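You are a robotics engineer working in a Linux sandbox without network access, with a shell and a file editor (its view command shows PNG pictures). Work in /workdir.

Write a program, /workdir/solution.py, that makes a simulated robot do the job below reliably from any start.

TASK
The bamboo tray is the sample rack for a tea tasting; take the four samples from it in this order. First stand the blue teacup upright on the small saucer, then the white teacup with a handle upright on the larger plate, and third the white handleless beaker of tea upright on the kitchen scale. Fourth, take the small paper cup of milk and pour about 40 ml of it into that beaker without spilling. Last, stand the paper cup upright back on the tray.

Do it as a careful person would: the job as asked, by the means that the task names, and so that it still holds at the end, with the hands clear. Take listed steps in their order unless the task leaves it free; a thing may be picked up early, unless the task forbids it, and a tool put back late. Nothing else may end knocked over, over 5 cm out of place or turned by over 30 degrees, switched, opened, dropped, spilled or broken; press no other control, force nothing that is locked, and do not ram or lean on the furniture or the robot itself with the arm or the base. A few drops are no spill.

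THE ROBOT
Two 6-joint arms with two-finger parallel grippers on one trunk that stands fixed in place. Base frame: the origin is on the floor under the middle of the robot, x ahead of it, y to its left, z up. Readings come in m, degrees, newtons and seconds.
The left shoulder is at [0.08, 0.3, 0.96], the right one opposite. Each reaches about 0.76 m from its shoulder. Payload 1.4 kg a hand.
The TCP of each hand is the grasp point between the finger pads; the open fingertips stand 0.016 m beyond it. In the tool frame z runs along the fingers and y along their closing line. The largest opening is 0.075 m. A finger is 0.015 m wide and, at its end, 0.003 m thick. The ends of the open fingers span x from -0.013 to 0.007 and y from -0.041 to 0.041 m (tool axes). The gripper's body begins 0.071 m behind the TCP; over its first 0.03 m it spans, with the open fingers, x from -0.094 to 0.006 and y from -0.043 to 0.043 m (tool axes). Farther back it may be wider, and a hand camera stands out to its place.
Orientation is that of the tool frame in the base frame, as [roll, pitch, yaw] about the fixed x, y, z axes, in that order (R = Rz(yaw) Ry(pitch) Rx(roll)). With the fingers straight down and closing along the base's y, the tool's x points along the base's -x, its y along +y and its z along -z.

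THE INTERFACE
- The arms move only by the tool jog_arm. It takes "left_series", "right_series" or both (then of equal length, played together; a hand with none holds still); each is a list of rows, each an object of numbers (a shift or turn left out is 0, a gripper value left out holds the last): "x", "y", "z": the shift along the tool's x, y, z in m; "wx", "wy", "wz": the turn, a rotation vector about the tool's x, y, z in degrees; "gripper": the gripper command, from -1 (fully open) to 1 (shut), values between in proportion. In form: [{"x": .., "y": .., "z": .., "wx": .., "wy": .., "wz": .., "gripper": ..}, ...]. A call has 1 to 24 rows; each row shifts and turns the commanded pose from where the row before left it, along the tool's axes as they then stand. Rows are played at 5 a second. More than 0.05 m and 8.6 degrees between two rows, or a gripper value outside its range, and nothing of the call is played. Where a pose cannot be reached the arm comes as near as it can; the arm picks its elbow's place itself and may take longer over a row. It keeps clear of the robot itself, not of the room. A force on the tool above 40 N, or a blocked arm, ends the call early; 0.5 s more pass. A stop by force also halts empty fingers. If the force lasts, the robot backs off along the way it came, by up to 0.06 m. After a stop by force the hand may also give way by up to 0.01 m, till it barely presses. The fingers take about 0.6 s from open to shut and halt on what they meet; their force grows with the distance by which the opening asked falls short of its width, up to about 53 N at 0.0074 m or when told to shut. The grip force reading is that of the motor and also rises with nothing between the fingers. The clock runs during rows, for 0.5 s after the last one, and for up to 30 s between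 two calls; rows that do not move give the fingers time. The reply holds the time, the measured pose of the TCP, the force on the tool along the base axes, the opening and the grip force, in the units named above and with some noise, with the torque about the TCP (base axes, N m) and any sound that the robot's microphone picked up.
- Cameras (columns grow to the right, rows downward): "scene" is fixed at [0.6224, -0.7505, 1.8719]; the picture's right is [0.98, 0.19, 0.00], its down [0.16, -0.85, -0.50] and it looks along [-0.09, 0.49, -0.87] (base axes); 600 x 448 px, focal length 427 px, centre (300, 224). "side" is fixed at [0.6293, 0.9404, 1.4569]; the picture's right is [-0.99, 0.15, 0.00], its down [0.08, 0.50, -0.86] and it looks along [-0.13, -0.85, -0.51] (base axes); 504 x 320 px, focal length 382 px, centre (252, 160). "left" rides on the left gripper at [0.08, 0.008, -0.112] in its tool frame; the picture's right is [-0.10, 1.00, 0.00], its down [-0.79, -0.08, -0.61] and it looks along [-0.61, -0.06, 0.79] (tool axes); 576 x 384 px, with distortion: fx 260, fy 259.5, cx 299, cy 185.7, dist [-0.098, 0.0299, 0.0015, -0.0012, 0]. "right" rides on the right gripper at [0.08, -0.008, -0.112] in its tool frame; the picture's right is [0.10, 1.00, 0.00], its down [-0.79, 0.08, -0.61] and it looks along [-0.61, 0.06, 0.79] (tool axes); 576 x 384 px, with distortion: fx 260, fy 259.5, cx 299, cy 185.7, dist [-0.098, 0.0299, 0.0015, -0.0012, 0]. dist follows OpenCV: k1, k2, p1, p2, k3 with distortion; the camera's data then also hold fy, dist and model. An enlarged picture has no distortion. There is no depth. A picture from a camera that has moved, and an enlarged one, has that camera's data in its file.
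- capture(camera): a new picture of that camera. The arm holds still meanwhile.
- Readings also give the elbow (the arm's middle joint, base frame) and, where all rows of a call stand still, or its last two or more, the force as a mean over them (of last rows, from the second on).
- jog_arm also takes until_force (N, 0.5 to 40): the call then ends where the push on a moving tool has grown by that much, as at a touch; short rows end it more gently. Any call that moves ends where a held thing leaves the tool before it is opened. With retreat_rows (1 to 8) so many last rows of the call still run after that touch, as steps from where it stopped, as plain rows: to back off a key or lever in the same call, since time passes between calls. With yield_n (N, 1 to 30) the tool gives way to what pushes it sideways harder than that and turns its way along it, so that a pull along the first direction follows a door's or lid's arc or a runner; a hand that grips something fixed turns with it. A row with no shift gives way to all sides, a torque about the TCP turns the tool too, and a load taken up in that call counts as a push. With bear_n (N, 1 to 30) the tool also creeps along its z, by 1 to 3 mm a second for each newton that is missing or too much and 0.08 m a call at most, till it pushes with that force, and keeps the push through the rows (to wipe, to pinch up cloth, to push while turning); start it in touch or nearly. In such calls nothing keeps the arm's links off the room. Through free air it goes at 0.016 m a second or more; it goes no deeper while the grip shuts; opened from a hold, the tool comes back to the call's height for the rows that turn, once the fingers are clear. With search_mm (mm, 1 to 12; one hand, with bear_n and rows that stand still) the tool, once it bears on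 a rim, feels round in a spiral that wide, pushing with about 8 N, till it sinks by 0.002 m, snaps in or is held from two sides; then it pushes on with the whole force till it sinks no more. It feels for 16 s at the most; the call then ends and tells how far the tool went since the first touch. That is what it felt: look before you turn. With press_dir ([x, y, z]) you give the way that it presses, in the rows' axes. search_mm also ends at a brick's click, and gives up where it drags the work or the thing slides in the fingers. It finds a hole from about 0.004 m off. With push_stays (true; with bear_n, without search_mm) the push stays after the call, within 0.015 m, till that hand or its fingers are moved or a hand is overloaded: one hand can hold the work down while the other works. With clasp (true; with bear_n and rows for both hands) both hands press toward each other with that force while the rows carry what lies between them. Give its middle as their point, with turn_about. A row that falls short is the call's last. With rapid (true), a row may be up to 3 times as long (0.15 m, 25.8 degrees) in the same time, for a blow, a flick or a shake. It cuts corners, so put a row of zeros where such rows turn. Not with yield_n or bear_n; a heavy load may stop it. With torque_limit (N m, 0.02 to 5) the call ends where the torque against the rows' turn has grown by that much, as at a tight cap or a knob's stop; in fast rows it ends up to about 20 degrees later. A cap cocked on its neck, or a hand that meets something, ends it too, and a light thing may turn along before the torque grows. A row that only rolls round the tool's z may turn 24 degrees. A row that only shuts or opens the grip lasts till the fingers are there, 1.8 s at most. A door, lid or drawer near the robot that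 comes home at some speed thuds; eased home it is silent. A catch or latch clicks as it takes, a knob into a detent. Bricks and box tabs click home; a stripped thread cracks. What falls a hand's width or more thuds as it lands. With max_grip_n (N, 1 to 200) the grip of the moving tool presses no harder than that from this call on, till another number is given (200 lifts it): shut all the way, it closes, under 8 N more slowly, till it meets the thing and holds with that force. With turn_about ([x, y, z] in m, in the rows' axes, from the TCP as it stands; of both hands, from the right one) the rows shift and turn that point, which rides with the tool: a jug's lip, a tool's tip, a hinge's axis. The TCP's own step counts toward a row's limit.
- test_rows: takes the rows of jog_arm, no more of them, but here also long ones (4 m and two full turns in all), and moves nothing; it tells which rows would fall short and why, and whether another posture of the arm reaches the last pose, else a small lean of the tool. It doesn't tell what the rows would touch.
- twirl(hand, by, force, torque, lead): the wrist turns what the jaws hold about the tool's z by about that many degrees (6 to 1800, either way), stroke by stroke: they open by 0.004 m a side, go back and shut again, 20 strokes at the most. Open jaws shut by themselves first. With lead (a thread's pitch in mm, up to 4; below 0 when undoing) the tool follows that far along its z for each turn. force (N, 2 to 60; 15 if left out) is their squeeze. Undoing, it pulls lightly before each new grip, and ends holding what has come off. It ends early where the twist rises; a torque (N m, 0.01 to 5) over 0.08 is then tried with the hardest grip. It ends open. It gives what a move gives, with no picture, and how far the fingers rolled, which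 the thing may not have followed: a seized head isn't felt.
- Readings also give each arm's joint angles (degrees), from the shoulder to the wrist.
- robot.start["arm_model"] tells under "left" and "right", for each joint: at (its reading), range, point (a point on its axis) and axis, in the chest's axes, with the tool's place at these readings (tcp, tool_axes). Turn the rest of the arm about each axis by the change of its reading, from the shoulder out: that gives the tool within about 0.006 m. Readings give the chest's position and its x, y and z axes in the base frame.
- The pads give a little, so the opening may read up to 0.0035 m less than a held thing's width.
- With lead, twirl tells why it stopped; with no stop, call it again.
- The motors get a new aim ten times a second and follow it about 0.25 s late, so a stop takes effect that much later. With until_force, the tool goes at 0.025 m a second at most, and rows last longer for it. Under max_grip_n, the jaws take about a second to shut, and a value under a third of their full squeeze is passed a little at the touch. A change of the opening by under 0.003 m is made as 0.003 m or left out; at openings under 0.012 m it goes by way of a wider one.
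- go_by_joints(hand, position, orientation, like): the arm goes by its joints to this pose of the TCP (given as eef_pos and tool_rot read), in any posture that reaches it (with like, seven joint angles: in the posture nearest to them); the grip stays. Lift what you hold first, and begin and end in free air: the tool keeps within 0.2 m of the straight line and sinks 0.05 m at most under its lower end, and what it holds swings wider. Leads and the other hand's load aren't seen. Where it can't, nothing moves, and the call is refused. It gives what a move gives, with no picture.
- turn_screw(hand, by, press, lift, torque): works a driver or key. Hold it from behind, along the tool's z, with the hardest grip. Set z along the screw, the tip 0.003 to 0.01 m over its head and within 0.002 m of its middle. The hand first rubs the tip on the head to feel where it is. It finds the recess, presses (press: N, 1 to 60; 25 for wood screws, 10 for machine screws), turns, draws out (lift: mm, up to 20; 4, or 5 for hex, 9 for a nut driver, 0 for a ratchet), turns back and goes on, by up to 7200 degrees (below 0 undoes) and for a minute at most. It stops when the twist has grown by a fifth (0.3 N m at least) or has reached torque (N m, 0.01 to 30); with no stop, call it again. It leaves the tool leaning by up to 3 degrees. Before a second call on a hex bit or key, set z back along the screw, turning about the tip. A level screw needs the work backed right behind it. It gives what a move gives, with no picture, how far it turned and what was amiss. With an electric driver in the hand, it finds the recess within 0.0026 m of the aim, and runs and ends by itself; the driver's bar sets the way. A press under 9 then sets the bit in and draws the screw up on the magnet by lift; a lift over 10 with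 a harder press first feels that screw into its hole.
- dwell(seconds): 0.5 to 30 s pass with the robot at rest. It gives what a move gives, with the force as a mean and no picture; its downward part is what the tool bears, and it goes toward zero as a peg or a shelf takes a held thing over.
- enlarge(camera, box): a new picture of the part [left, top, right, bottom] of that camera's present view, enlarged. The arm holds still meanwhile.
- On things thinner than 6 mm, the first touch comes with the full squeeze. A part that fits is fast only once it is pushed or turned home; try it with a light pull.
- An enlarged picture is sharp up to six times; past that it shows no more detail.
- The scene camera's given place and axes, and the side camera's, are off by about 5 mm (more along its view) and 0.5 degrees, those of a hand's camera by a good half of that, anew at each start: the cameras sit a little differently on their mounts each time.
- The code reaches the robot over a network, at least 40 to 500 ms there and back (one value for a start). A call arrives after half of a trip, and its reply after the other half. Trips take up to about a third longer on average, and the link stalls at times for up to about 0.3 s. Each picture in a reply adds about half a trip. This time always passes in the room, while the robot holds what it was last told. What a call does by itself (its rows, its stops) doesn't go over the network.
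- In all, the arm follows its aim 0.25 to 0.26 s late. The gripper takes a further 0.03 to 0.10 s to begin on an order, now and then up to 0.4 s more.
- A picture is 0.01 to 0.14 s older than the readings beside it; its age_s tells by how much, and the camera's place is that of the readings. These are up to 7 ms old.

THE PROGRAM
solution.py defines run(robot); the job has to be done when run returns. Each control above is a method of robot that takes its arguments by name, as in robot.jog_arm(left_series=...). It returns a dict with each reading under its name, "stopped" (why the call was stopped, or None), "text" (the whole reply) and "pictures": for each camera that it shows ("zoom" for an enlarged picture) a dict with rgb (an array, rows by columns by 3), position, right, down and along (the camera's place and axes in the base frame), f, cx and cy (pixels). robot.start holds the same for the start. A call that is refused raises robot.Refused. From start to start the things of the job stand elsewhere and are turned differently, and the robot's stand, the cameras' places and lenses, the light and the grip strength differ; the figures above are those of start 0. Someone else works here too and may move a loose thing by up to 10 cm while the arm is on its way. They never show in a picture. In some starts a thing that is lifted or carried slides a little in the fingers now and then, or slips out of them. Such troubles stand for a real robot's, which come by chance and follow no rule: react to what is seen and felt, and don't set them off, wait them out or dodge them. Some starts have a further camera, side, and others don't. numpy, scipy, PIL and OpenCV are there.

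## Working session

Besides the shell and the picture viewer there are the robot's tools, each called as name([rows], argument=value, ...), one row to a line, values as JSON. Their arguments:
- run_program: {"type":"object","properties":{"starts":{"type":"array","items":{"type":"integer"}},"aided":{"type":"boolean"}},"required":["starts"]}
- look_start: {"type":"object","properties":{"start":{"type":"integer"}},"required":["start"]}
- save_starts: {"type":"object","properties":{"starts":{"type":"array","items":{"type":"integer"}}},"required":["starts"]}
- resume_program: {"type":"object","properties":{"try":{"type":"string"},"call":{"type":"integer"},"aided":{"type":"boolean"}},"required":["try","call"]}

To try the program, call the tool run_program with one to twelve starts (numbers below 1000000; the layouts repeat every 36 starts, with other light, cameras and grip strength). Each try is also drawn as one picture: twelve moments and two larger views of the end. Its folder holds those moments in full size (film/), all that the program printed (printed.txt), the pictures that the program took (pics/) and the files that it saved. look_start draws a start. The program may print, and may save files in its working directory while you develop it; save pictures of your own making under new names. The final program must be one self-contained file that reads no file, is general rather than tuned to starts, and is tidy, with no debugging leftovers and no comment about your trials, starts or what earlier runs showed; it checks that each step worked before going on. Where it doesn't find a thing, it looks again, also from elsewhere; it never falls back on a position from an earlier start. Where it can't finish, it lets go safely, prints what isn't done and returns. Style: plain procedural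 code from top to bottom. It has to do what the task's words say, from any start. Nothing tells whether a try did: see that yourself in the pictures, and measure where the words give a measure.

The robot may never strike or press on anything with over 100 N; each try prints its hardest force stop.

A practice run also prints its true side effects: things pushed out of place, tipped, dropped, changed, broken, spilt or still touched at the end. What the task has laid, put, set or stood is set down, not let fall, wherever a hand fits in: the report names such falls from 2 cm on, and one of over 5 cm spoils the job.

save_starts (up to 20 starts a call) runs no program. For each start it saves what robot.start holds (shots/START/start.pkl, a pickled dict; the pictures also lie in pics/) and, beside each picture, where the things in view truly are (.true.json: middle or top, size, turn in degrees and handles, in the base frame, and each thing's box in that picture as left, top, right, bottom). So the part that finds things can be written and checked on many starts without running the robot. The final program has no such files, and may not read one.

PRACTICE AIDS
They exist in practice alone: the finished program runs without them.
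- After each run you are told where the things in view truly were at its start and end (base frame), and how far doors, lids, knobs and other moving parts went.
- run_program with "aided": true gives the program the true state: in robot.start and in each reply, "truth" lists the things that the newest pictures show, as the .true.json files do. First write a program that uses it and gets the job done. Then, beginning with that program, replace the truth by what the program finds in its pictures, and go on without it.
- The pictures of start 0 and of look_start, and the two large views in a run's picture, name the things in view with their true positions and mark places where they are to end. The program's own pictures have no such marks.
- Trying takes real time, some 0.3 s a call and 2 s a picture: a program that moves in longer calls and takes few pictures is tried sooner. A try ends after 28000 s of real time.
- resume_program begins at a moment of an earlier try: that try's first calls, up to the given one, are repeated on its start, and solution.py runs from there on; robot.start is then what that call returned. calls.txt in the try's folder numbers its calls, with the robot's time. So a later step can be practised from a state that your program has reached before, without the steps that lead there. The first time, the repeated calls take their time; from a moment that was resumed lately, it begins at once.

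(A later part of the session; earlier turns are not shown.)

```bash
cd /workdir; cat p5_job.py
```

```text
# ---------------------------------------------------------------- picking and placing

def pick(robot, arms, things, name, goal, pour):
    """Pinch a cup's rim with the arm that suits best, and lift it."""
    if 'teacup' in name and not lies_on(things, goal, origin(things[name])):
        zoom = enlarged(robot, robot.start['pictures']['scene'], 'scene', origin(things[name]) + .03 * UP, .09)
        things[name] = turned_to_handle(prepared(zoom), things, name)
    cost, tool, arm = min(((*plan_pinch(arm, things, name, goal, pour), arm) for arm in arms), key=lambda plan: plan[0])
    if np.isinf(cost):
        raise RuntimeError(f'there is no way to take the {name} to the {goal}')
    grip(robot, arm, .04)
    travel(robot, arm, things, over_rim(tool))
    make_sure(robot, arms, arm, things, name)
    if not align(robot, arm, things, name, .012, .7 if name == 'paper cup' else 2):
        raise RuntimeError(f'the {name} is not in front of the hand')
    cost, tool = plan_pinch(arm, things, name, goal, pour)
    travel(robot, arm, things, over_rim(tool))
    move(robot, arm, shifted(tool, .025 * UP), .05, .003)
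    if not align(robot, arm, things, name, .004):
        raise RuntimeError(f'the {name} is not under the fingers')
    move(robot, arm, tool, .04, .002)
    if hindered(arm):
        raise RuntimeError(f"the fingers have come down on the {name}'s rim")
    grip(robot, arm, 0, 25 if name == 'paper cup' else 200)
    arm['load'], arm['home'], arm['trail'] = name, things.pop(name), []
    hand = pinch_of(np.linalg.inv(pose(arm)) @ arm['home'])
    roll = axes(pose(arm)) @ axes(hand).T @ spin_about('x', -np.sign(hand[1, 3]) * HANG[name])
    rolled = frame(origin(pose(arm)), roll @ axes(hand))
    arm['hold'] = arm['first_hold'] = np.linalg.inv(rolled) @ arm['home']
    arm['trim'], arm['gap'] = .7 * nominal_trim(name), CARRY_GAP
    move(robot, arm, shifted(rolled, CARRY_GAP * UP), .03, [.006, .006, .003])
    check_hold(robot, arm)
    if slid(arm):
        raise RuntimeError(f'the {name} has slid in the fingers')
    return arm


def step_to(robot, arm, foot):
    move(robot, arm, foot @ pinch_of(arm['hold']), .035, [.01, .01, .003])


def way_to(robot, arm, things, T):
    """The held cup's poses on a clear way to this pose of the tool; from a tight spot it first goes back as it came."""
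    while True:
        here = pose(arm)
        upright = frame(origin(here), spin(np.cross((here @ arm['hold'])[:3, 2], UP)) @ axes(here))
        cost, route = plan_route(arm, things, upright, T)
        if np.isfinite(cost):
            return np.array([*route, T]) @ np.linalg.inv(pinch_of(arm['hold']))
        if not arm['trail']:
            raise RuntimeError(f"the {arm['load']} has no clear way")
        step_to(robot, arm, arm['trail'].pop())


def carry(robot, arms, arm, things, T):
    """Take the held cup to where this pose has it, upright and so low that it would come to no harm if it slipped."""
    *feet, last = way_to(robot, arm, things, T)
    planned_gap = arm['gap']
    for step, foot in enumerate(feet):
        opening = width(arm)
        arm['trail'].append(shifted(foot, (arm['gap'] - planned_gap) * UP))
        step_to(robot, arm, arm['trail'][-1])
        if hindered(arm):
            arm['gap'] = HAND_GAP
        if step % 4 == 0 or hindered(arm) or abs(width(arm) - opening) > .0005:
            check_hold(robot, arm)
        if step % 2 == 1 and arm['gap'] == CARRY_GAP:
            pic, flats = fixed_picture(robot, arms, 'scene'), without(things, *CUPS)
            near = [name for name in flats if clearance({name: flats[name]}, origin(foot)[None]) < .2]
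            if False in [in_place(pic, things, name) for name in near]:
                arm['gap'] = HAND_GAP
    move(robot, arm, last @ pinch_of(arm['hold']), .04, .004)


def let_go(robot, arm, things):
    """Open the fingers on a standing cup and draw them out upwards."""
    grip(robot, arm, .036)
    cup = pose(arm) @ arm['hold']
    things[arm['load']] = frame(origin(cup), spin_about('z', heading_of(cup[:3, 0])))
    arm['load'], arm['trim'] = None, nominal_trim(None)
    move(robot, arm, over_rim(pose(arm)), .05)


def lower(robot, arm, tool):
    """Lower the held cup towards this pose of the tool until what lies under it bears it."""
    move(robot, arm, shifted(tool, .008 * UP), .04, .003)
    arm['trim'] = nominal_trim(None)
    move(robot, arm, tool, .025)
    for _ in range(12):
        before = origin(pose(arm))
        step = np.append(.6 * (origin(tool) - before)[:2].clip(-.003, .003), -.005)
        play(robot, arm, shifted(arm['command'], step)[None])
        here, press = origin(pose(arm)), pressing(arm)
        if before[2] - here[2] < .001 and press > (.008 if here[2] < tool[2, 3] + .006 else .018):
            play(robot, arm, shifted(arm['command'], (press - .003) * UP)[None])
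            return
        if here[2] < tool[2, 3] - .02:
            break
    raise RuntimeError(f"nothing bears the {arm['load']}")


def over_seat(robot, arms, arm, things, seat, leeway):
    """Carry the held cup to just above a seat; gives the pose in which it is to stand there."""
    cost, tool = plan_put(arm, things, arm['load'], pinch_of(arm['hold']), seat, leeway)
    if np.isinf(cost):
        raise RuntimeError(f"the {arm['load']}'s place is out of reach")
    foot = tool @ np.linalg.inv(pinch_of(arm['hold']))
    carry(robot, arms, arm, things, skimming(arm, without(things, *CUPS), tool))
    return foot


def set_down(robot, arm, things, foot):
    """Stand the held cup in this pose, however it has slid in the fingers."""
    check_hold(robot, arm)
    lower(robot, arm, foot @ pinch_of(arm['hold']))
    let_go(robot, arm, things)


def put(robot, arms, arm, things, goal):
    """Stand the held cup on its goal; the small saucer needs a close look."""
    foot = over_seat(robot, arms, arm, things, seat_of(things, goal), .7 * SEAT[goal][1])
    make_sure(robot, arms, arm, things, goal)
    if goal == 'saucer':
        align(robot, arm, things, goal, .01)
    set_down(robot, arm, things, foot)


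def put_back(robot, arms, arm, things):
    """Stand the held cup where it was taken from; a place on the tray goes along with the tray."""
    if lies_on(things, 'tray', origin(arm['home'])):
        before = origin(things['tray'])
        recognise(fixed_picture(robot, arms, 'scene'), things, ['tray'])
        arm['home'] = shifted(arm['home'], origin(things['tray']) - before)
    set_down(robot, arm, things, over_seat(robot, arms, arm, things, origin(arm['home']), .005))


def clear_away(robot, arms, arm, things, last_resort):
    """Leave an arm empty and parked, whatever it was doing; as a last resort its cup is stood right where it is."""
    if holding(arm) and last_resort:
        foot = pose(arm) @ np.linalg.inv(pinch_of(arm['hold']))
        set_down(robot, arm, things, shifted(foot, -headroom(arm, without(things, *CUPS), pose(arm)) * UP))
    elif holding(arm):
        put_back(robot, arms, arm, things)
    elif arm['load']:
        let_go(robot, arm, things)
    for _ in range(3):
        if clearance(things, apply(pose(arm), HAND[:, :3]), HAND[:, 3]) < .008:
            move(robot, arm, glide(arm, pose(arm), over_rim(pose(arm)), [.5])[0], .05)
    park(robot, arm, things)


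# ---------------------------------------------------------------- pouring

MILK, ENOUGH = 41, 37  # grams: in 40 ml, and at which a further step would overshoot by more than is missing
READY_TILT = 36.


def milk_kept(tilt):
    """Millilitres that the paper cup holds at this tilt."""
    height, across = grid(np.linspace(.0045, .096, 92), np.linspace(-1, 1, 81))
    radius = np.interp(height, [0, .0965], [.026, .037])
    wet = (height - .0965) * np.cos(np.radians(tilt)) < (radius * across - .037) * np.sin(np.radians(tilt))
    return (2 * radius ** 2 * np.sqrt(1 - across ** 2) * wet).sum() * .025 * 1e3


def next_tilt(tilt, amount):
    """The tilt at which the paper cup holds so many millilitres less than at this one."""
    tilts = np.arange(90, 29, -2)
    kept = [milk_kept(tilt) for tilt in tilts]
    return np.interp(np.interp(tilt, tilts[::-1], kept[::-1]) - amount, kept, tilts)


def poured(milk):
    return milk['weights'][-1] - milk['weights'][0] if milk['weights'] else 0


def enough(milk):
    return poured(milk) >= ENOUGH


def glance(robot, arm, scale, camera):
    """What the display reads through this camera, or None."""
    display = apply(scale, DISPLAY).mean(0)
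    if camera != arm['side']:
        return read_display(enlarged(robot, robot.start['pictures'][camera], camera, display, .09), scale)
    return read_display(as_true(arm, enlarged(robot, hand_picture(robot, arm), camera, display, .07)), scale)


def weigh(robot, arm, scale, milk, cameras, pouring_now=False):
    """Note the scale's reading once it is steady; gives up if no camera shows a likely one or a pour has to stop."""
    weights = milk['weights']
    for camera in sorted(cameras, key=lambda camera: camera != milk['camera']):
        readings = []
        while len(readings) < 20:
            grams = glance(robot, arm, scale, camera)
            if grams is None or (weights and not -10 < grams - weights[-1] < 60):
                break
            if pouring_now and grams - weights[0] >= ENOUGH:
                return False
            readings.append(grams)
            if readings[-3:] == [grams] * 3:
                weights.append(grams)
                milk['camera'] = camera
                return True
            robot.dwell(seconds=.5)
    return False


def weigh_from_anywhere(robot, arms, arm, things, milk):
    """Read the scale; if the fixed cameras don't show its display, bring the hand's camera to it."""
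    if weigh(robot, arm, things['scale'], milk, fixed_cameras(robot)):
        return
    for lookout in plan_lookouts(arm, things):
        carry(robot, arms, arm, things, lookout)
        if weigh(robot, arm, things['scale'], milk, fixed_cameras(robot) + [arm['side']]):
            return
    raise RuntimeError("the scale's display can't be read")


def beside_beaker(robot, arms, arm, things):
    """Carry the paper cup to the beaker; gives the heading and the twist for pouring."""
    cost, way = plan_pour(arm, things, pinch_of(arm['hold']))
    if np.isinf(cost):
        raise RuntimeError('the beaker is out of reach for pouring')
    carry(robot, arms, arm, things, pouring(things['beaker'], pinch_of(arm['hold']), *way, 0.))
    return way


def tip(robot, arm, beaker, way, tilt, within=None):
    """Tip the paper cup about its lip, from the tilt that it has to this one."""
    start = tilt_of(pose(arm) @ arm['hold'])
    tilts = np.linspace(start, tilt, int(abs(tilt - start) / 18) + 2)
    *passed, last = pouring(beaker, pinch_of(arm['hold']), *way, tilts[1:])
    for tool in passed:
        move(robot, arm, tool, .04)
    move(robot, arm, last, .04, within)


def pour_milk(robot, arms, arm, things, milk):
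    """Tip the paper cup by steps, each too small to pour much too much, until the scale shows enough."""
    tilt = max(milk['tilt'] - 8, READY_TILT)
    for _ in range(20):
        weigh_from_anywhere(robot, arms, arm, things, milk)
        if enough(milk) or tilt >= 90:
            return
        if slid(arm):
            raise RuntimeError('the paper cup has slid in the fingers')
        way = beside_beaker(robot, arms, arm, things)
        try:
            tip(robot, arm, things['beaker'], way, READY_TILT, .003)
            check_hold(robot, arm)
            make_sure(robot, arms, arm, things, 'beaker')
            align(robot, arm, things, 'beaker', .006)
            tip(robot, arm, things['beaker'], way, READY_TILT, .003)
            while tilt < 90:
                tilt = milk['tilt'] = next_tilt(tilt, max(.6 * (MILK - poured(milk)), 4.5))
                tip(robot, arm, things['beaker'], way, tilt)
                if not weigh(robot, arm, things['scale'], milk, fixed_cameras(robot), True):
                    break
        finally:
            if holding(arm):
                tip(robot, arm, things['beaker'], way, 0.)


# ---------------------------------------------------------------- the job

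JOB = (('blue teacup', 'saucer'), ('white teacup', 'plate'), ('beaker', 'scale'), ('paper cup', 'tray'))


def stands_on(things, name, goal):
    return (name in things and goal in things
            and apart(things[name], frame(seat_of(things, goal))) < SEAT[goal][1] + .006)


def run(robot):
    arms = [new_arm(robot, side) for side in ('left', 'right')]
    things, milk, undone = {}, {'weights': [], 'tilt': 0, 'camera': None}, JOB
    for turn in range(19):
        try:
            for arm in arms:
                if turn:
                    clear_away(robot, arms, arm, things, turn > 16)
                else:
                    wake(robot, arm)
            lost = survey(robot, arms, things, CUPS + tuple(goal for _, goal in undone))
            undone = [(name, goal) for name, goal in JOB
                      if not stands_on(things, name, goal) or (name == 'paper cup' and not enough(milk))]
            if not undone or turn > 14:
                break
            name, goal = undone[0]
            if name in lost or goal in lost:
                raise RuntimeError('not to be seen: ' + ', '.join(lost))
            pour = name == 'paper cup' and not enough(milk)
            arm = pick(robot, arms, things, name, goal, pour)
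            if pour:
                pour_milk(robot, arms, arm, things, milk)
            put(robot, arms, arm, things, goal)
        except (RuntimeError, robot.Refused) as trouble:
            print(f'Interrupted: {trouble}.')
    print(f'The scale gained {poured(milk)} g of milk.')
    for name, goal in undone:
        if not stands_on(things, name, goal):
            print(f'Not done: the {name} is not in its place on the {goal}.')
    if not enough(milk):
        print('Not done: the beaker has less than 40 ml of milk.')
```

```bash
cd /workdir; cat p4_arm.py p2b_display.py
```

```text
# ---------------------------------------------------------------- moving

def read_pose(arm):
    reading, side = arm['reading'], arm['side']
    return frame(reading[side + '_eef_pos'],
                 Rotation.from_euler('xyz', reading[side + '_tool_rot'], degrees=True).as_matrix())


def pose(arm):
    """Where the hand truly is: its reading, put right by what its camera has seen."""
    T = read_pose(arm)
    return frame(origin(T) + arm['shift'], axes(T) @ arm['lean'])


def width(arm):
    return arm['reading'][arm['side'] + '_width']


def holding(arm):
    return arm['load'] is not None and width(arm) > arm['shut'] + .0004


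def pressing(arm):
    """How far the hand stands above its command, as it does when something bears it."""
    return read_pose(arm)[2, 3] - arm['command'][2, 3]


def hindered(arm):
    """Whether something bears the hand or holds it back more than its own softness accounts for."""
    return pressing(arm) > .016 or apart(read_pose(arm), arm['command']) > .022


def slid(arm):
    """Whether the cup has slid or turned in the fingers so far that it needs a new grip."""
    sunk = pinch_of(arm['hold'])[2, 3] - pinch_of(arm['first_hold'])[2, 3]
    return sunk > .008 or angle_between(arm['first_hold'], arm['hold']) > 14


def new_arm(robot, side):
    arm = {'side': side, 'base': np.array([.06, .3 if side == 'left' else -.3, .96]), 'reading': robot.start,
           'shift': np.array([.002, 0, -.005]), 'lean': spin_about('y', 2.), 'mount': np.zeros(3),
           'trim': nominal_trim(None), 'load': None, 'hold': None, 'gap': CARRY_GAP, 'doubts': {},
           'cameras': np.array([robot.start['pictures'][camera]['position'] for camera in fixed_cameras(robot)])}
    arm['command'] = read_pose(arm)
    return arm


def retrim(arm, shift, turn=(0, 0, 0)):
    here = origin(read_pose(arm))
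    swing = spin_about('z', heading_of(here - arm['base']))
    arm['trim'] = arm['trim'] + np.array([shift / (radius_of(arm, here) / .6) ** 2, turn]) @ swing


def play(robot, arm, commands):
    """Run the arm through these commanded poses; anything that ends the move early is raised."""
    rows = []
    for step in np.linalg.inv([arm['command'], *commands[:-1]]) @ commands:
        values = np.append(origin(step), np.degrees(turn_of(axes(step))))
        rows.append(dict(zip(('x', 'y', 'z', 'wx', 'wy', 'wz'), values.tolist())))
    reply = arm['reading'] = robot.jog_arm(**{arm['side'] + '_series': rows})
    arm['command'] = commands[-1]
    if reply['stopped'] or 'out of reach' in reply['text']:
        arm['command'] = aim(arm, pose(arm), arm['trim'] * holding(arm))
        raise RuntimeError(f"the {arm['side']} arm stopped short: {reply['stopped'] or 'out of reach'}")


def move(robot, arm, T, speed=.06, within=None):
    """Glide to a pose; with within, trim the command until the hand rests that close to it."""
    for tries in range(6):
        A, B = arm['command'], aim(arm, T, arm['trim'])
        rows = max(5 * np.linalg.norm(origin(B) - origin(A)) / speed, angle_between(A, B) / min(60 * speed, 4.5))
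        count = min(int(rows) + 1, 24)
        play(robot, arm, glide(arm, A, B, (1 - np.cos(np.pi * np.arange(1, count + 1) / count)) / 2))
        miss = origin(T) - origin(pose(arm))
        if within is None or np.linalg.norm(miss / within) < 1 or tries == 5 or hindered(arm):
            return
        if np.linalg.norm(miss) > .05:
            raise RuntimeError(f"the {arm['side']} arm is held back")
        retrim(arm, .9 * miss, .5 * turn_of(axes(T) @ axes(pose(arm)).T))


def travel(robot, arm, things, T):
    """Take the empty hand to a pose by a way that is clear of the things."""
    cost, route = plan_route(arm, things, pose(arm), T)
    if np.isinf(cost):
        raise RuntimeError(f"the {arm['side']} arm has no clear way")
    move(robot, arm, route[0], .1)
    for first in range(1, len(route), 24):
        play(robot, arm, aim(arm, route[first:first + 24], arm['trim']))
    move(robot, arm, T, .1)


def grip(robot, arm, opening, force=200):
    rows = [{'gripper': 1 - 2 * opening / .075}, {}, {}]
    arm['reading'] = robot.jog_arm(**{arm['side'] + '_series': rows}, max_grip_n=force)


def drawn_in(arm, heading, height, pitch):
    return frame(arm['base'] + spin_about('z', heading) @ [.27, 0, height], tool_axes(heading, pitch))


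def park(robot, arm, things):
    """Draw the hand in and swing it aside, out of the cameras' view of the counter."""
    arm['trim'] = nominal_trim(None)
    travel(robot, arm, things, drawn_in(arm, 30 * np.sign(arm['base'][1]), .14, 35))


# ---------------------------------------------------------------- looking

def arm_bodies(arm):
    """An arm and what it holds, as convex clouds of points."""
    tool, ball = pose(arm), np.vstack([circle(8), .6 * circle(8) + .8 * UP, .6 * circle(8) - .8 * UP])
    centres = apply(tool, HAND[:, :3])
    bodies = [centre + 1.2 * radius * ball for centre, radius in zip(centres, HAND[:, 3])]
    chain = np.array([arm['base'], arm['reading'][arm['side'] + '_elbow'], centres[16]])
    bodies += [np.vstack([a + .068 * ball, b + .068 * ball]) for a, b in zip(chain, chain[1:])]
    return bodies + (cup_bodies({arm['load']: tool @ arm['hold']}) if arm['load'] else [])


def finger_bodies(arm):
    finger = np.array([[.007, 0, .016], [.007, .003, .016], [-.008, 0, .016], [-.06, 0, -.05], [.007, 0, -.07],
                       [.007, .026, -.07], [.007, .014, -.022]]) + [0, width(arm) / 2, 0]
    return [apply(pose(arm), finger * [1, side, 1]) for side in (-1, 1)]


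def as_true(arm, pic):
    """A hand camera's picture with the place and the axes that the camera truly has."""
    read, true = read_pose(arm), pose(arm)
    turned = {axis: axes(true) @ axes(read).T @ pic[axis] for axis in ('right', 'down', 'along')}
    return dict(pic, **turned, position=origin(true) + axes(true) @ (eye_of(pic, read) + arm['mount']))


def hand_picture(robot, arm):
    pic = as_true(arm, robot.capture(camera=arm['side'])['pictures'][arm['side']])
    return masked(prepared(pic), finger_bodies(arm))


def fixed_cameras(robot):
    return [camera for camera in ('scene', 'side') if camera in robot.start['pictures']]


def fixed_picture(robot, arms, camera):
    pic = prepared(robot.capture(camera=camera)['pictures'][camera])
    return masked(pic, [body for arm in arms for body in arm_bodies(arm)])


def enlarged(robot, pic, camera, point, size):
    """A new picture of what lies within size of a point in a camera's view."""
    h, w = pic['rgb'].shape[:2]
    half = np.array([w / h, 1]) * np.clip(size * pic['f'] / np.linalg.norm(point - pic['position']), h / 12, h / 2)
    middle = np.clip(project(pic, point), half, [w, h] - half)
    return robot.enlarge(camera=camera, box=[*(middle - half).tolist(), *(middle + half).tolist()])['pictures']['zoom']


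def calibrate_mount(robot, arm):
    """Find where the hand's camera sits, from the open fingertips seen against the wall."""
    pic, tool = hand_picture(robot, arm), pose(arm)
    tips = np.array([[.007, -.039, .016], [.007, .039, .016]])
    found = []
    for x, y in project(pic, apply(tool, tips)).round().astype(int):
        window = pic['rgb'][y - 16:y + 24, x - 18:x + 18].max(2).astype(np.float32)
        window = cv2.GaussianBlur(cv2.resize(window, None, fx=4, fy=4, interpolation=cv2.INTER_CUBIC), (0, 0), 2)
        dark = window < .4 * np.percentile(window, 5) + .6 * np.percentile(window, 60)
        labels = cv2.connectedComponents(dark.astype(np.uint8))[1]
        rows, columns = np.nonzero(labels == np.bincount(labels[-1], dark[-1]).argmax())
        found.append([x - 18.375 + columns[rows < rows.min() + 8].mean() / 4, y - 16.5 + rows.min() / 4])
    across = [np.eye(3) - np.outer(ray, ray) for ray in rays(pic, found) @ axes(tool)]
    error = np.linalg.solve(sum(across), across[0] @ tips[0] + across[1] @ tips[1]) - eye_of(pic, tool)
    if np.linalg.norm(error) < .012:
        arm['mount'] = arm['mount'] + error


def wake(robot, arm):
    """Raise a hand from where it starts, calibrate its camera and its fingers, and park it."""
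    move(robot, arm, shifted(pose(arm), max(.99 - pose(arm)[2, 3], 0) * UP), .12)
    grip(robot, arm, .075)
    move(robot, arm, drawn_in(arm, 0, .2, 18), .12)
    calibrate_mount(robot, arm)
    grip(robot, arm, 0)
    arm['shut'] = width(arm)
    grip(robot, arm, .04)
    park(robot, arm, {})


def survey(robot, arms, things, needed):
    """Update all things from the scene camera; look from elsewhere for the needed ones, and give those not found."""
    lost = THINGS
    for camera in ['scene'] + fixed_cameras(robot):
        pic = fixed_picture(robot, arms, camera)
        lost = recognise(pic, things, lost) if camera == 'scene' else recognise(pic, dict(things), lost, False)
        lost = [name for name in lost if name in needed]
        if not lost:
            return lost
    for arm, heading in [(arm, heading) for heading in (-10, 25) for arm in arms]:
        move(robot, arm, drawn_in(arm, heading * np.sign(arm['base'][1]), .22, 55), .12)
        lost = recognise(hand_picture(robot, arm), things, lost)
        park(robot, arm, things)
        if not lost:
            break
    return lost


def in_place(pic, things, name):
    """Whether the scene camera shows a thing where it was: True, False, or None if that place is hidden."""
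    before, pic = things[name], pic if name in CUPS else masked(pic, cup_bodies(things))
    merit, T = locate(pic, things, name, before)
    if merit:
        return bool(apart(T, before) < .012)
    pixels = drawn(pic, before, *outline(name, eye_of(pic, before)))[0]
    return False if pic['clear'][cells(pic, pixels)].mean() > .6 else None


def sight(pic, name, T, pivot, slack, tilts):
    """The pose of a thing near T in a hand camera's picture, or None; a rim's two edges are easily mistaken."""
    spread, fits = np.array([slack, slack, slack, *np.radians(tilts), 0]), []
    for rise in slack * np.array([0, -1, 1, -2, 2]):
        guess, score = search(pic, name, shifted(T, rise * UP), pivot, spread * [1, 1, .33, 1, 1, 1])
        guess, agreement, seen = refine(pic, name, guess, pivot, np.minimum(spread, [.005] * 3 + [.03] * 3))
        change = np.linalg.inv(pivot) @ guess @ np.linalg.inv(T) @ pivot
        oddness = ((np.append(origin(change), turn_of(axes(change)))[:5] / spread[:5]) ** 2).sum()
        fits.append(((agreement + score / 2 - .01 * oddness) * (agreement > .6 and seen > .3), guess))
    merit, T = max(fits, key=lambda fit: fit[0])
    return T if merit > .7 else None


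def spot(robot, arm, things, name, slack, tilt=.5):
    """The pose in which the hand's camera sees a standing thing near its place, or None."""
    pic = hand_picture(robot, arm)
    if arm['load']:
        pic = masked(pic, cup_bodies({arm['load']: pose(arm) @ arm['hold']}))
    return sight(pic, name, things[name], shifted(things[name], .03 * UP), slack, (tilt, tilt))


def align(robot, arm, things, name, slack, tilt=.5):
    """Put the arm's idea of its own pose right by how its camera sees a standing thing."""
    T, tool = spot(robot, arm, things, name, slack, tilt), pose(arm)
    if T is None:
        return False
    level = spin(np.cross(T[:3, 2], UP))
    arm['lean'] = axes(read_pose(arm)).T @ level @ axes(tool)
    arm['shift'] = arm['shift'] + origin(things[name]) - origin(tool) - level @ (origin(T) - origin(tool))
    return True


def make_sure(robot, arms, arm, things, name):
    """Check on arrival that a thing hasn't been moved; a doubt that a survey has proved wrong isn't raised again."""
    there = in_place(fixed_picture(robot, arms, 'scene'), things, name)
    if there is None:
        there = spot(robot, arm, things, name, .012, 2) is not None
    if not there and not (name in arm['doubts'] and apart(arm['doubts'][name], things[name]) < .008):
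        arm['doubts'][name], arm['gap'] = things[name], HAND_GAP
        raise RuntimeError(f'the {name} may have been moved')


def check_hold(robot, arm):
    """See how the cup hangs in the fingers now, first as before, then slid down; if neither shows, carry it higher."""
    if not holding(arm):
        raise RuntimeError(f"the {arm['load']} is not in the fingers")
    pic, tool = hand_picture(robot, arm), pose(arm)
    pivot = tool @ frame(R=axes(pinch_of(arm['hold'])).T)
    for sunk, slack, tilts in ((0, .0015, (2.5, 1.5)), (.01, .005, (10, 8))):
        T = sight(pic, arm['load'], tool @ arm['hold'] @ frame(-sunk * UP), pivot, slack, tilts)
        if T is not None:
            arm['hold'] = np.linalg.inv(tool) @ T
            return
    arm['gap'] = HAND_GAP


# ---------------------------------------------------------------- the scale's display

# The display's digits, at one character to the millimetre.
FONT = (
    '  .+###+       +##.     .+###+.    .+###+.       .###   +#######+    +###+.  .#########.  .+###+.    .+###+   ',
    '  #######    .####.    .#######.  +#######.      ####   +#######+   +######. .#########. .#######.  .######+  ',
    ' +##. .##.  +##+##.    ###. .###  ###. .##+     +####   +##        .##+ .##+  ......+##  ###   ###  ###. .##+ ',
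    ' ##+   +##  ++..##.    +#+   +## .++.   ##+    .##+##   +#+        +##   ...       .##.  ##+   +## .##+   +## ',
    ' ##+   +##  .  .##.          +##        ##+    +#..##   +#+ ...    ##+             +#+   ###   +## .##.   +## ',
    '.##+   .##.    .##.         .##+     ..+##.   .#+ .##   ###+###+  .##.+##+.       .##.   .##+.+##. .##+   +##.',
    '.##+   .##.    .##.        .###     .###+     ##. .##   ########+ .########+      ##+     .#####.   ###. .###.',
    '.##+   .##.    .##.       +###.      ####+.  +#+  .##   +++.  +##..###. .###     +##.    .##+++##.  .########.',
    ' ##+   .##.    .##.      +##+.         .##+ .#+   .##         .##..##+   .##.    ##+     ##+   +##.  .###+.##.',
    ' ##+   +##     .##.     +##+            +##.+##########       .##+ ##+   .##.   .##.    .##+   .##.       +## ',
    ' +##   +##     .##.    .##+      +##.   +##.+##########.++.   .##. +##   .##.   +##.    .##+   .##. ...   +## ',
    ' .##+..##+     .##.    ###...... .###...###       .##.  ###...###  .##+ .###    ###      ###   +##. +##. +##+ ',
    '  +######   +########+.#########. +#######+       .##.  .#######.   +######.    ##+      .###+###+  .######+  ',
    '   +###+    +++#++#+#+.++++++++#.  .+###+.        .##.   .+###+.     .###+.     +++       .+###+.    .+###+   ',
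)


def digits_near(pic, T, reach):
    """The likeliest place of three digits in T's plane, within reach of it, and each one's scores for 0 to 9."""
    ink = np.pad([[' .+#'.index(mark) for mark in row] for row in FONT], ((2, 2), (0, 0))).astype(np.float32)
    glyphs = np.hsplit(cv2.resize(-ink, None, fx=2, fy=2), 10)
    x, y = np.meshgrid(np.arange(-reach - .017, reach + .017, .0005), np.arange(reach + .01, -reach - .01, -.0005))
    points = apply(T, np.dstack([x, y, 0 * x]))
    green = cv2.GaussianBlur(pic['rgb'][..., 1].astype(np.float32), (0, 0), 1)
    flat = sample(green, project(pic, points)) + RANDOM.standard_normal(x.shape, np.float32)  # never quite blank
    scores = np.array([cv2.dilate(cv2.matchTemplate(flat, glyph, cv2.TM_CCOEFF_NORMED), np.ones((3, 5)))
                       for glyph in glyphs])
    places = np.array([scores[..., :-44], scores[..., 22:-22], scores[..., 44:]])
    row, column = np.unravel_index(places.max(1).sum(0).argmax(), places.shape[2:])
    return points[row + 18, column + 33], places[..., row, column]


def read_display(pic, scale):
    """The three digits on the display in an enlarged picture, as a number; None unless all of them are clear."""
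    middle = apply(scale, DISPLAY).mean(0)
    for reach, turns, sizes in ((.08, [-5., 0., 5.], [1]), (.014, np.arange(-9, 10, 3.), [.86, .93, 1, 1.07, 1.15])):
        fits = [digits_near(pic, frame(pic['position'] + size * (middle - pic['position']),
                                       axes(scale) @ spin_about('z', turn)), reach)
                for turn in turns for size in sizes]
        middle, scores = max(fits, key=lambda fit: fit[1].max(1).sum())
    second, best = np.sort(scores, axis=1)[:, -2:].T
    return int(scores.argmax(1) @ [100, 10, 1]) if best.min() > .8 and (best - second).min() > .03 else None
```

```bash
cd /workdir; cat p3_plan.py
```

```text
# ---------------------------------------------------------------- planning

# The hand as spheres (x, y, z, radius) in the tool's frame: fingers, body and wrist, the camera on its rod.
FINGER = np.array([[.002, .022, .010, .007], [-.002, .024, -.005, .011], [-.008, .026, -.025, .016],
                   [-.012, .028, -.050, .020], [-.045, .028, -.055, .020], [-.075, .025, -.075, .025],
                   [-.015, .025, -.085, .025]])
HAND = np.vstack([FINGER, FINGER * [1, -1, 1, 1],
                  [[-.044, 0, -.100, .045], [-.044, 0, -.166, .040], [-.044, 0, -.240, .040],
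                   [.020, 0, -.124, .008], [.050, 0, -.124, .008], [.087, 0, -.124, .019]]])
# For each cup: how far the fingertips may reach into it, how far its weight pulls the arm down, and by how many
# degrees it sags in the pinch.
DIP = {'blue teacup': .022, 'white teacup': .022, 'beaker': .028, 'paper cup': .027}
SAG = {'blue teacup': .030, 'white teacup': .030, 'beaker': .036, 'paper cup': .014}
HANG = {'blue teacup': 7, 'white teacup': 7, 'beaker': 2.5, 'paper cup': 6}
CARRY_HEIGHT = COUNTER + .028
CARRY_GAP, HAND_GAP = .009, .028
POURING_REACH = .6


def outward(arm, points):
    return unit((points - arm['base']) * [1, 1, 0])


def radius_of(arm, points):
    return np.linalg.norm((points - arm['base'])[..., :2], axis=-1)


def nominal_trim(name):
    """What has to be added to a command to bear a cup: a shift and a turn, along the arm, to its left and up."""
    return SAG.get(name, 0) * np.array([[.15, 0, 1], [0, -2.6, 0]])


def aim(arm, tools, trim):
    """The commands that bring the soft arm to these poses; the trim swings with the arm and grows with its reach."""
    swing = spin_about('z', heading_of(origin(tools) - arm['base']))
    shift = swing @ trim[0] * (radius_of(arm, origin(tools))[..., None] / .6) ** 2
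    return frame(origin(tools) - arm['shift'] + shift, spin(swing @ trim[1]) @ axes(tools) @ arm['lean'].T)


def joint_room(arm, tools):
    """How far the arm is from its nearest limit at these poses; a degree counts as a millimetre."""
    wrist = origin(tools) + axes(tools) @ [-.044, 0, -.1663]
    out = outward(arm, wrist)
    along, left = tools[..., :3, 2], np.cross(UP, out)
    sideways = (along * left).sum(-1)
    hand = np.arctan2(along[..., 2], (along * out).sum(-1))
    u = radius_of(arm, wrist) - .02 - .074 * np.cos(hand)
    v = wrist[..., 2] - arm['base'][2] - .074 * np.sin(hand)
    span = np.hypot(u, v)
    upper = np.arctan2(v, u) + np.arccos(np.clip((.264 ** 2 + span ** 2 - .2523 ** 2) / (.528 * span), -1, 1))
    fore = np.arctan2(v - .264 * np.sin(upper), u - .264 * np.cos(upper))
    roll = np.arccos(np.clip((tools[..., :3, 0] * unit(np.cross(left, along))).sum(-1), -1, 1))
    angles = np.degrees([np.pi / 2 - upper, upper - fore + .24, fore - hand - .24, np.arcsin(sideways), roll])
    limits = np.reshape([80, 170, 85, 85, 115], (5,) + (1,) * span.ndim)
    return np.minimum(.513 - span, (limits - np.abs(angles)).min(0) / 1000)


def solids(name):
    """A thing as upright rounded boxes: x, y, half length, half width, rounding and height in its own frame."""
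    if name == 'tray':
        a, b, _, h = SLAB[name]
        rims = [(s * (a - .008), 0, 0, b - .008, .008, h) for s in (-1, 1)]
        rims += [(0, s * (b - .008), a - .008, 0, .008, h) for s in (-1, 1)]
        return rims + [(0, 0, a, b, 0, SEAT[name][0])]
    if name == 'scale':
        a, b, _, h = SLAB[name]
        tare_button = (.055, -.087, 0, 0, .012, h + .016)
        return [(0, 0, a, b, 0, h + .001), tare_button]
    return [(0, 0, 0, 0, *PROFILE[name][-1])] + [(.055, 0, 0, 0, .014, .057)] * ('teacup' in name)


def distances(things, points):
    """For each solid of the things: how far these points are beside it, and how far above it."""
    for name, T in things.items():
        local = np.moveaxis((points - origin(T)) @ axes(T), -1, 0)
        for x, y, a, b, r, h in solids(name):
            beside = np.hypot(np.maximum(np.abs(local[0] - x) - a, 0), np.maximum(np.abs(local[1] - y) - b, 0)) - r
            yield np.maximum(beside, 0), local[2] - h


def clearance(things, centres, radii=0):
    """The least gap between spheres and the things."""
    gap = np.ones(centres.shape[:-1])
    for beside, above in distances(things, centres):
        gap = np.minimum(gap, np.hypot(beside, np.maximum(above, 0)))
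    return (gap - radii).min(-1)


def crowding(gap):
    return np.where(gap > .002, 3 * np.maximum(1 - gap / .025, 0) ** 2, np.inf)


def risk(arm, things, tools, load=None):
    """0 for poses well within reach and clear of everything, growing towards the limits, infinite past them."""
    room = joint_room(arm, aim(arm, tools, arm['trim'] if load == arm['load'] else nominal_trim(load)))
    centres = apply(tools, HAND[:, :3])
    above = np.maximum(centres[..., 2] - COUNTER, FRONT_EDGE - centres[..., 0]) - HAND[:, 3]
    gap = np.minimum(clearance(things, centres, HAND[:, 3]), above.min(-1))
    return np.where(room > 0, np.maximum(1 - room / .025, 0) ** 2 + crowding(gap), np.inf)


def carrying_risk(arm, things, tools):
    """The same with the held cup, which has to keep off the other cups and should stay low and over the counter."""
    cups = tools @ arm['hold']
    cost = crowding(clearance(without(things, *FLATS), apply(cups, cup_points(arm['load']))))
    nearest = min(T[0, 3] for T in things.values())
    cost += 10 * (cups[..., 2, 3] - COUNTER) + 30 * np.maximum(nearest - .01 - cups[..., 0, 3], 0)
    return cost + risk(arm, things, tools, arm['load'])


def headroom(arm, things, tools):
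    """How far these poses could sink before the hand or its cup came down on the counter or on a thing close by."""
    centres, radii = apply(tools, HAND[:, :3]), 1.3 * HAND[:, 3]
    if arm['load']:
        points = apply(tools @ arm['hold'], cup_points(arm['load']))
        centres, radii = np.concatenate([centres, points], -2), np.pad(radii, (0, points.shape[-2]))
    height = centres[..., 2] - COUNTER
    for beside, above in distances(things, centres):
        height = np.minimum(height, above + np.maximum(beside - radii - .02, 0))
    return (height - radii).min(-1)


def skimming(arm, things, tools):
    """These poses at the height where the held cup just clears the things."""
    return shifted(tools, (arm['gap'] - headroom(arm, things, tools))[..., None] * UP)


def pinch(name, side, pitch):
    """The tool's pose on a cup's left (1) or right (-1) rim, in a frame at the cup's foot with x ahead."""
    (r, h), t = PROFILE[name][-1], np.radians(pitch)
    depth = min(.65 * r * np.tan(t) - .007 / np.cos(t), DIP[name] - .016 * np.sin(t) - .007 * np.cos(t))
    return frame([0, side * (r - .003), h - depth], tool_axes(0, pitch))


def pinch_of(hold):
    """The same for a cup that hangs in the fingers."""
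    tool = np.linalg.inv(hold)
    return frame(R=spin_about('z', -heading_of(tool[:3, 2]))) @ tool


def over_rim(tools):
    return shifted(tools, .045 * UP - .02 * unit(tools[..., :3, 2] * [1, 1, 0]))


def plan_pick(arm, things, name, hand):
    """The cost and the tool's pose of the best heading for this pinch."""
    cup, others = things[name], without(things, name)
    turn = np.arange(-45, 46, 5.)
    tools = frame(origin(cup), spin_about('z', heading_of(origin(cup) - arm['base']) + turn)) @ hand
    cost = risk(arm, others, tools) + risk(arm, things, over_rim(tools)) / 2 + (turn / 40) ** 2
    cost += risk(arm, others, shifted(tools, .025 * UP), name)
    if 'teacup' in name:
        handle = apply(cup, HANDLE[:3])
        gap = np.linalg.norm(apply(tools, HAND[:, :3])[:, :, None] - handle, axis=-1) - HAND[:, 3, None]
        cost += 10 * np.maximum(1 - gap.min((1, 2)) / .035, 0) ** 2
    return cost.min(), tools[cost.argmin()]


def seat_of(things, goal):
    """Where a cup's foot belongs on a goal; on the scale that is the middle of the part beyond the display."""
    return origin(things[goal]) + axes(things[goal]) @ [0, .022 * (goal == 'scale'), SEAT[goal][0]]


def plan_put(arm, things, name, hand, seat, leeway):
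    """The cost and the tool's pose of the best way to stand the cup on a seat, or up to leeway short of it."""
    others = without(things, name)
    turn, short, lean = grid(np.arange(-48, 49, 8.), np.linspace(0, leeway, 4), [-3., 0., 3.])
    R = spin_about('z', heading_of(seat - arm['base']) + turn) @ spin_about('y', lean)
    feet = seat - short[:, None] * outward(arm, seat)
    tools = frame(feet, R) @ hand
    raised = shifted(tools, .022 * UP)
    cost = risk(arm, others, tools) + risk(arm, others, raised, name)
    cost += risk(arm, others, over_rim(tools)) / 2
    cost += (turn / 50) ** 2 + .7 * (short / leeway) ** 2 + (lean / 4) ** 2
    if name == 'beaker':
        cost += 60 * np.maximum(radius_of(arm, feet) - POURING_REACH, 0)
    return cost.min(), tools[cost.argmin()]


def pouring(beaker, hand, heading, twist, tilt):
    """The tool's pose with the paper cup tipped away from the fingers; its lip comes over the beaker as it tips.

    A twist about the cup's own axis leaves the cup as it is, but lowers the wrist and so lengthens the reach.
    """
    (r, h), (beaker_r, beaker_h) = PROFILE['paper cup'][-1], PROFILE['beaker'][-1]
    side, wall = np.sign(hand[1, 3]), np.radians(np.minimum(tilt, 80) + 6.5)
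    height = np.interp(tilt, [55, 75], [.042, .028])
    beside = np.maximum(.014, beaker_r - (height * np.sin(wall) - .018) / np.cos(wall))
    lip = frame(np.stack([0 * beside, side * beside, beaker_h + height], -1), spin_about('x', side * tilt))
    cup = frame([0, side * r, -h], spin_about('z', side * twist))
    return frame(origin(beaker), spin_about('z', heading)) @ lip @ cup @ hand


def hides_display(arm, things, tools, hand):
    """Whether at these poses the hand or the cups hide the scale's display from every fixed camera."""
    cup = apply(np.linalg.inv(hand), np.outer([.02, .05, .08], UP))
    spheres = np.vstack([HAND, np.column_stack([cup, [.03, .035, .04]]), [-.044, 0, -.3, .05]])
    display, hidden = apply(things['scale'], DISPLAY).mean(0), True
    for sight in unit(arm['cameras'] - display):
        gap = np.linalg.norm(np.cross(apply(tools, spheres[:, :3]) - display, sight), axis=-1) - spheres[:, 3]
        behind_beaker = clearance({'beaker': things['beaker']}, display + np.outer(np.arange(0, .2, .01), sight)) < .008
        hidden = hidden & (behind_beaker | (gap.min(-1) < .015))
    return hidden


def plan_pour(arm, things, hand):
    """The cost, and the heading and the twist, of the best way to pour."""
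    turn, twist = grid(np.arange(-48, 49, 6.), [0., 6., 12.])
    heading = heading_of(origin(things['beaker']) - arm['base']) + turn
    tools = pouring(things['beaker'], hand, heading[:, None], twist[:, None], np.arange(0, 91, 15.))
    cost = 6 * risk(arm, without(things, 'paper cup'), tools, 'paper cup').max(1) + (turn / 50) ** 2 + (twist / 9) ** 2
    cost += 2 * hides_display(arm, things, tools[:, 3:6], hand).mean(1)
    return cost.min(), (heading[cost.argmin()], twist[cost.argmin()])


def plan_lookouts(arm, things):
    """A few poses, the best first, from which the hand's camera sees the scale's display beside the held cup."""
    display = apply(things['scale'], DISPLAY).mean(0)
    turn, rise, aside, above = grid(np.arange(-100, 101, 10.), [0, .03, .06, .09], [.25, .55], [.17, .32])
    tools = frame((CARRY_HEIGHT + rise)[:, None] * UP, spin_about('z', turn)) @ pinch_of(arm['hold'])
    eyes = origin(tools) + axes(tools) @ HAND[-1, :3]
    sights = np.column_stack([-above, -np.sign(arm['hold'][1, 3]) * aside, 1 + 0 * above])
    sights = unit(np.einsum('nij,nj->ni', axes(tools), sights))
    distance = (display[2] - eyes[:, 2]) / np.minimum(sights[:, 2], -.05)
    tools = shifted(tools, (display - distance[:, None] * sights - eyes) * [1, 1, 0])
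    lines = display - np.linspace(.02, .2, 19)[:, None] * sights[:, None]
    cost = carrying_risk(arm, things, tools) - distance / sights[:, 2]
    cost += 10 * np.maximum(1 - clearance({'beaker': things['beaker']}, lines) / .025, 0) ** 2
    lookouts = []
    while len(lookouts) < 3 and np.isfinite(cost.min()):
        lookouts.append(tools[cost.argmin()])
        cost[apart(tools, lookouts[-1]) < .06] = np.inf
    return lookouts


def plan_pinch(arm, things, name, goal, pour):
    """The cost and the tool's pose of the best pinch that also serves for what follows."""
    plans = []
    for side, pitch in zip(*grid([1, -1], np.arange(20, 47, 2))):
        hand = pinch(name, side, pitch)
        cost, tool = plan_pick(arm, things, name, hand)
        if np.isfinite(cost):
            cost += plan_put(arm, things, name, hand, seat_of(things, goal), .7 * SEAT[goal][1])[0]
            cost += plan_pour(arm, things, hand)[0] if pour else 0
        cost += ((46 - pitch) / 16) ** 2 + (max(30 - pitch, 0) / 3) ** 2 * (name == 'paper cup')
        plans.append((cost + (3 * (side > 0) if pour else .3 * (side < 0)), tool))
    return min(plans, key=lambda plan: plan[0])


def glide(arm, A, B, parts):
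    """Poses at these parts of the way from A to B, swinging about the arm's base."""
    swing = heading_of(origin(B) - arm['base']) - heading_of(origin(A) - arm['base'])
    swung = frame(arm['base'], spin_about('z', np.append(parts, -1) * swing)) @ frame(-arm['base'])
    B = swung[-1] @ B
    parts = np.reshape(parts, (-1, 1))
    R = axes(A) @ spin(parts * turn_of(axes(A).T @ axes(B)))
    return swung[:-1] @ frame(origin(A) + parts * (origin(B) - origin(A)), R)


def plan_route(arm, things, A, B):
    """The cost and the poses of the best arc from A to B, between the cups if that can be done and else over them."""
    parts = np.linspace(0, 1, 121)
    direct, plans = glide(arm, A, B, parts), []
    taller = {name: shifted(T, .015 * (name in CUPS) * UP) for name, T in things.items()}
    if not arm['load']:
        heights = origin(direct)[:, 2]
        direct = shifted(direct, np.outer((heights.max() - heights) * np.minimum(2 * np.sin(np.pi * parts), 1), UP))
    for bulge, skew in [(0, 1), *zip(*grid([.06, .03, -.03, -.06, -.12], [.6, 1, 1.8]))]:
        line = shifted(direct, bulge * np.sin(np.pi * parts ** skew)[:, None] * outward(arm, origin(direct)))
        steps = np.linalg.norm(np.diff(origin(line), axis=0, prepend=[origin(A)]) * [1, 1, not arm['load']], axis=1)
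        way = np.cumsum(np.hypot(steps, angle_between(A, B) / 200 / len(parts)))
        line = line[np.abs(way - np.linspace(0, way[-1], int(way[-1] / .022) + 2)[:, None]).argmin(1)]
        for below in (without(things, *CUPS) if arm['load'] else {}, taller):
            if arm['load']:
                route = skimming(arm, below, line)
                risks = carrying_risk(arm, things, route)
            else:
                route = shifted(line, np.maximum(HAND_GAP - headroom(arm, below, line), 0)[:, None] * UP)
                risks = risk(arm, things, route)
            risks += 30 * np.maximum(route[:, 0, 3] - max(A[0, 3], B[0, 3]), 0)
            length = np.linalg.norm(np.diff(origin(np.array([A, *route, B])), axis=0), axis=1).sum()
            plans.append((length + 6 * way[-1] * risks.mean() + risks.max() / 2, route))
    return min(plans, key=lambda plan: plan[0])
```

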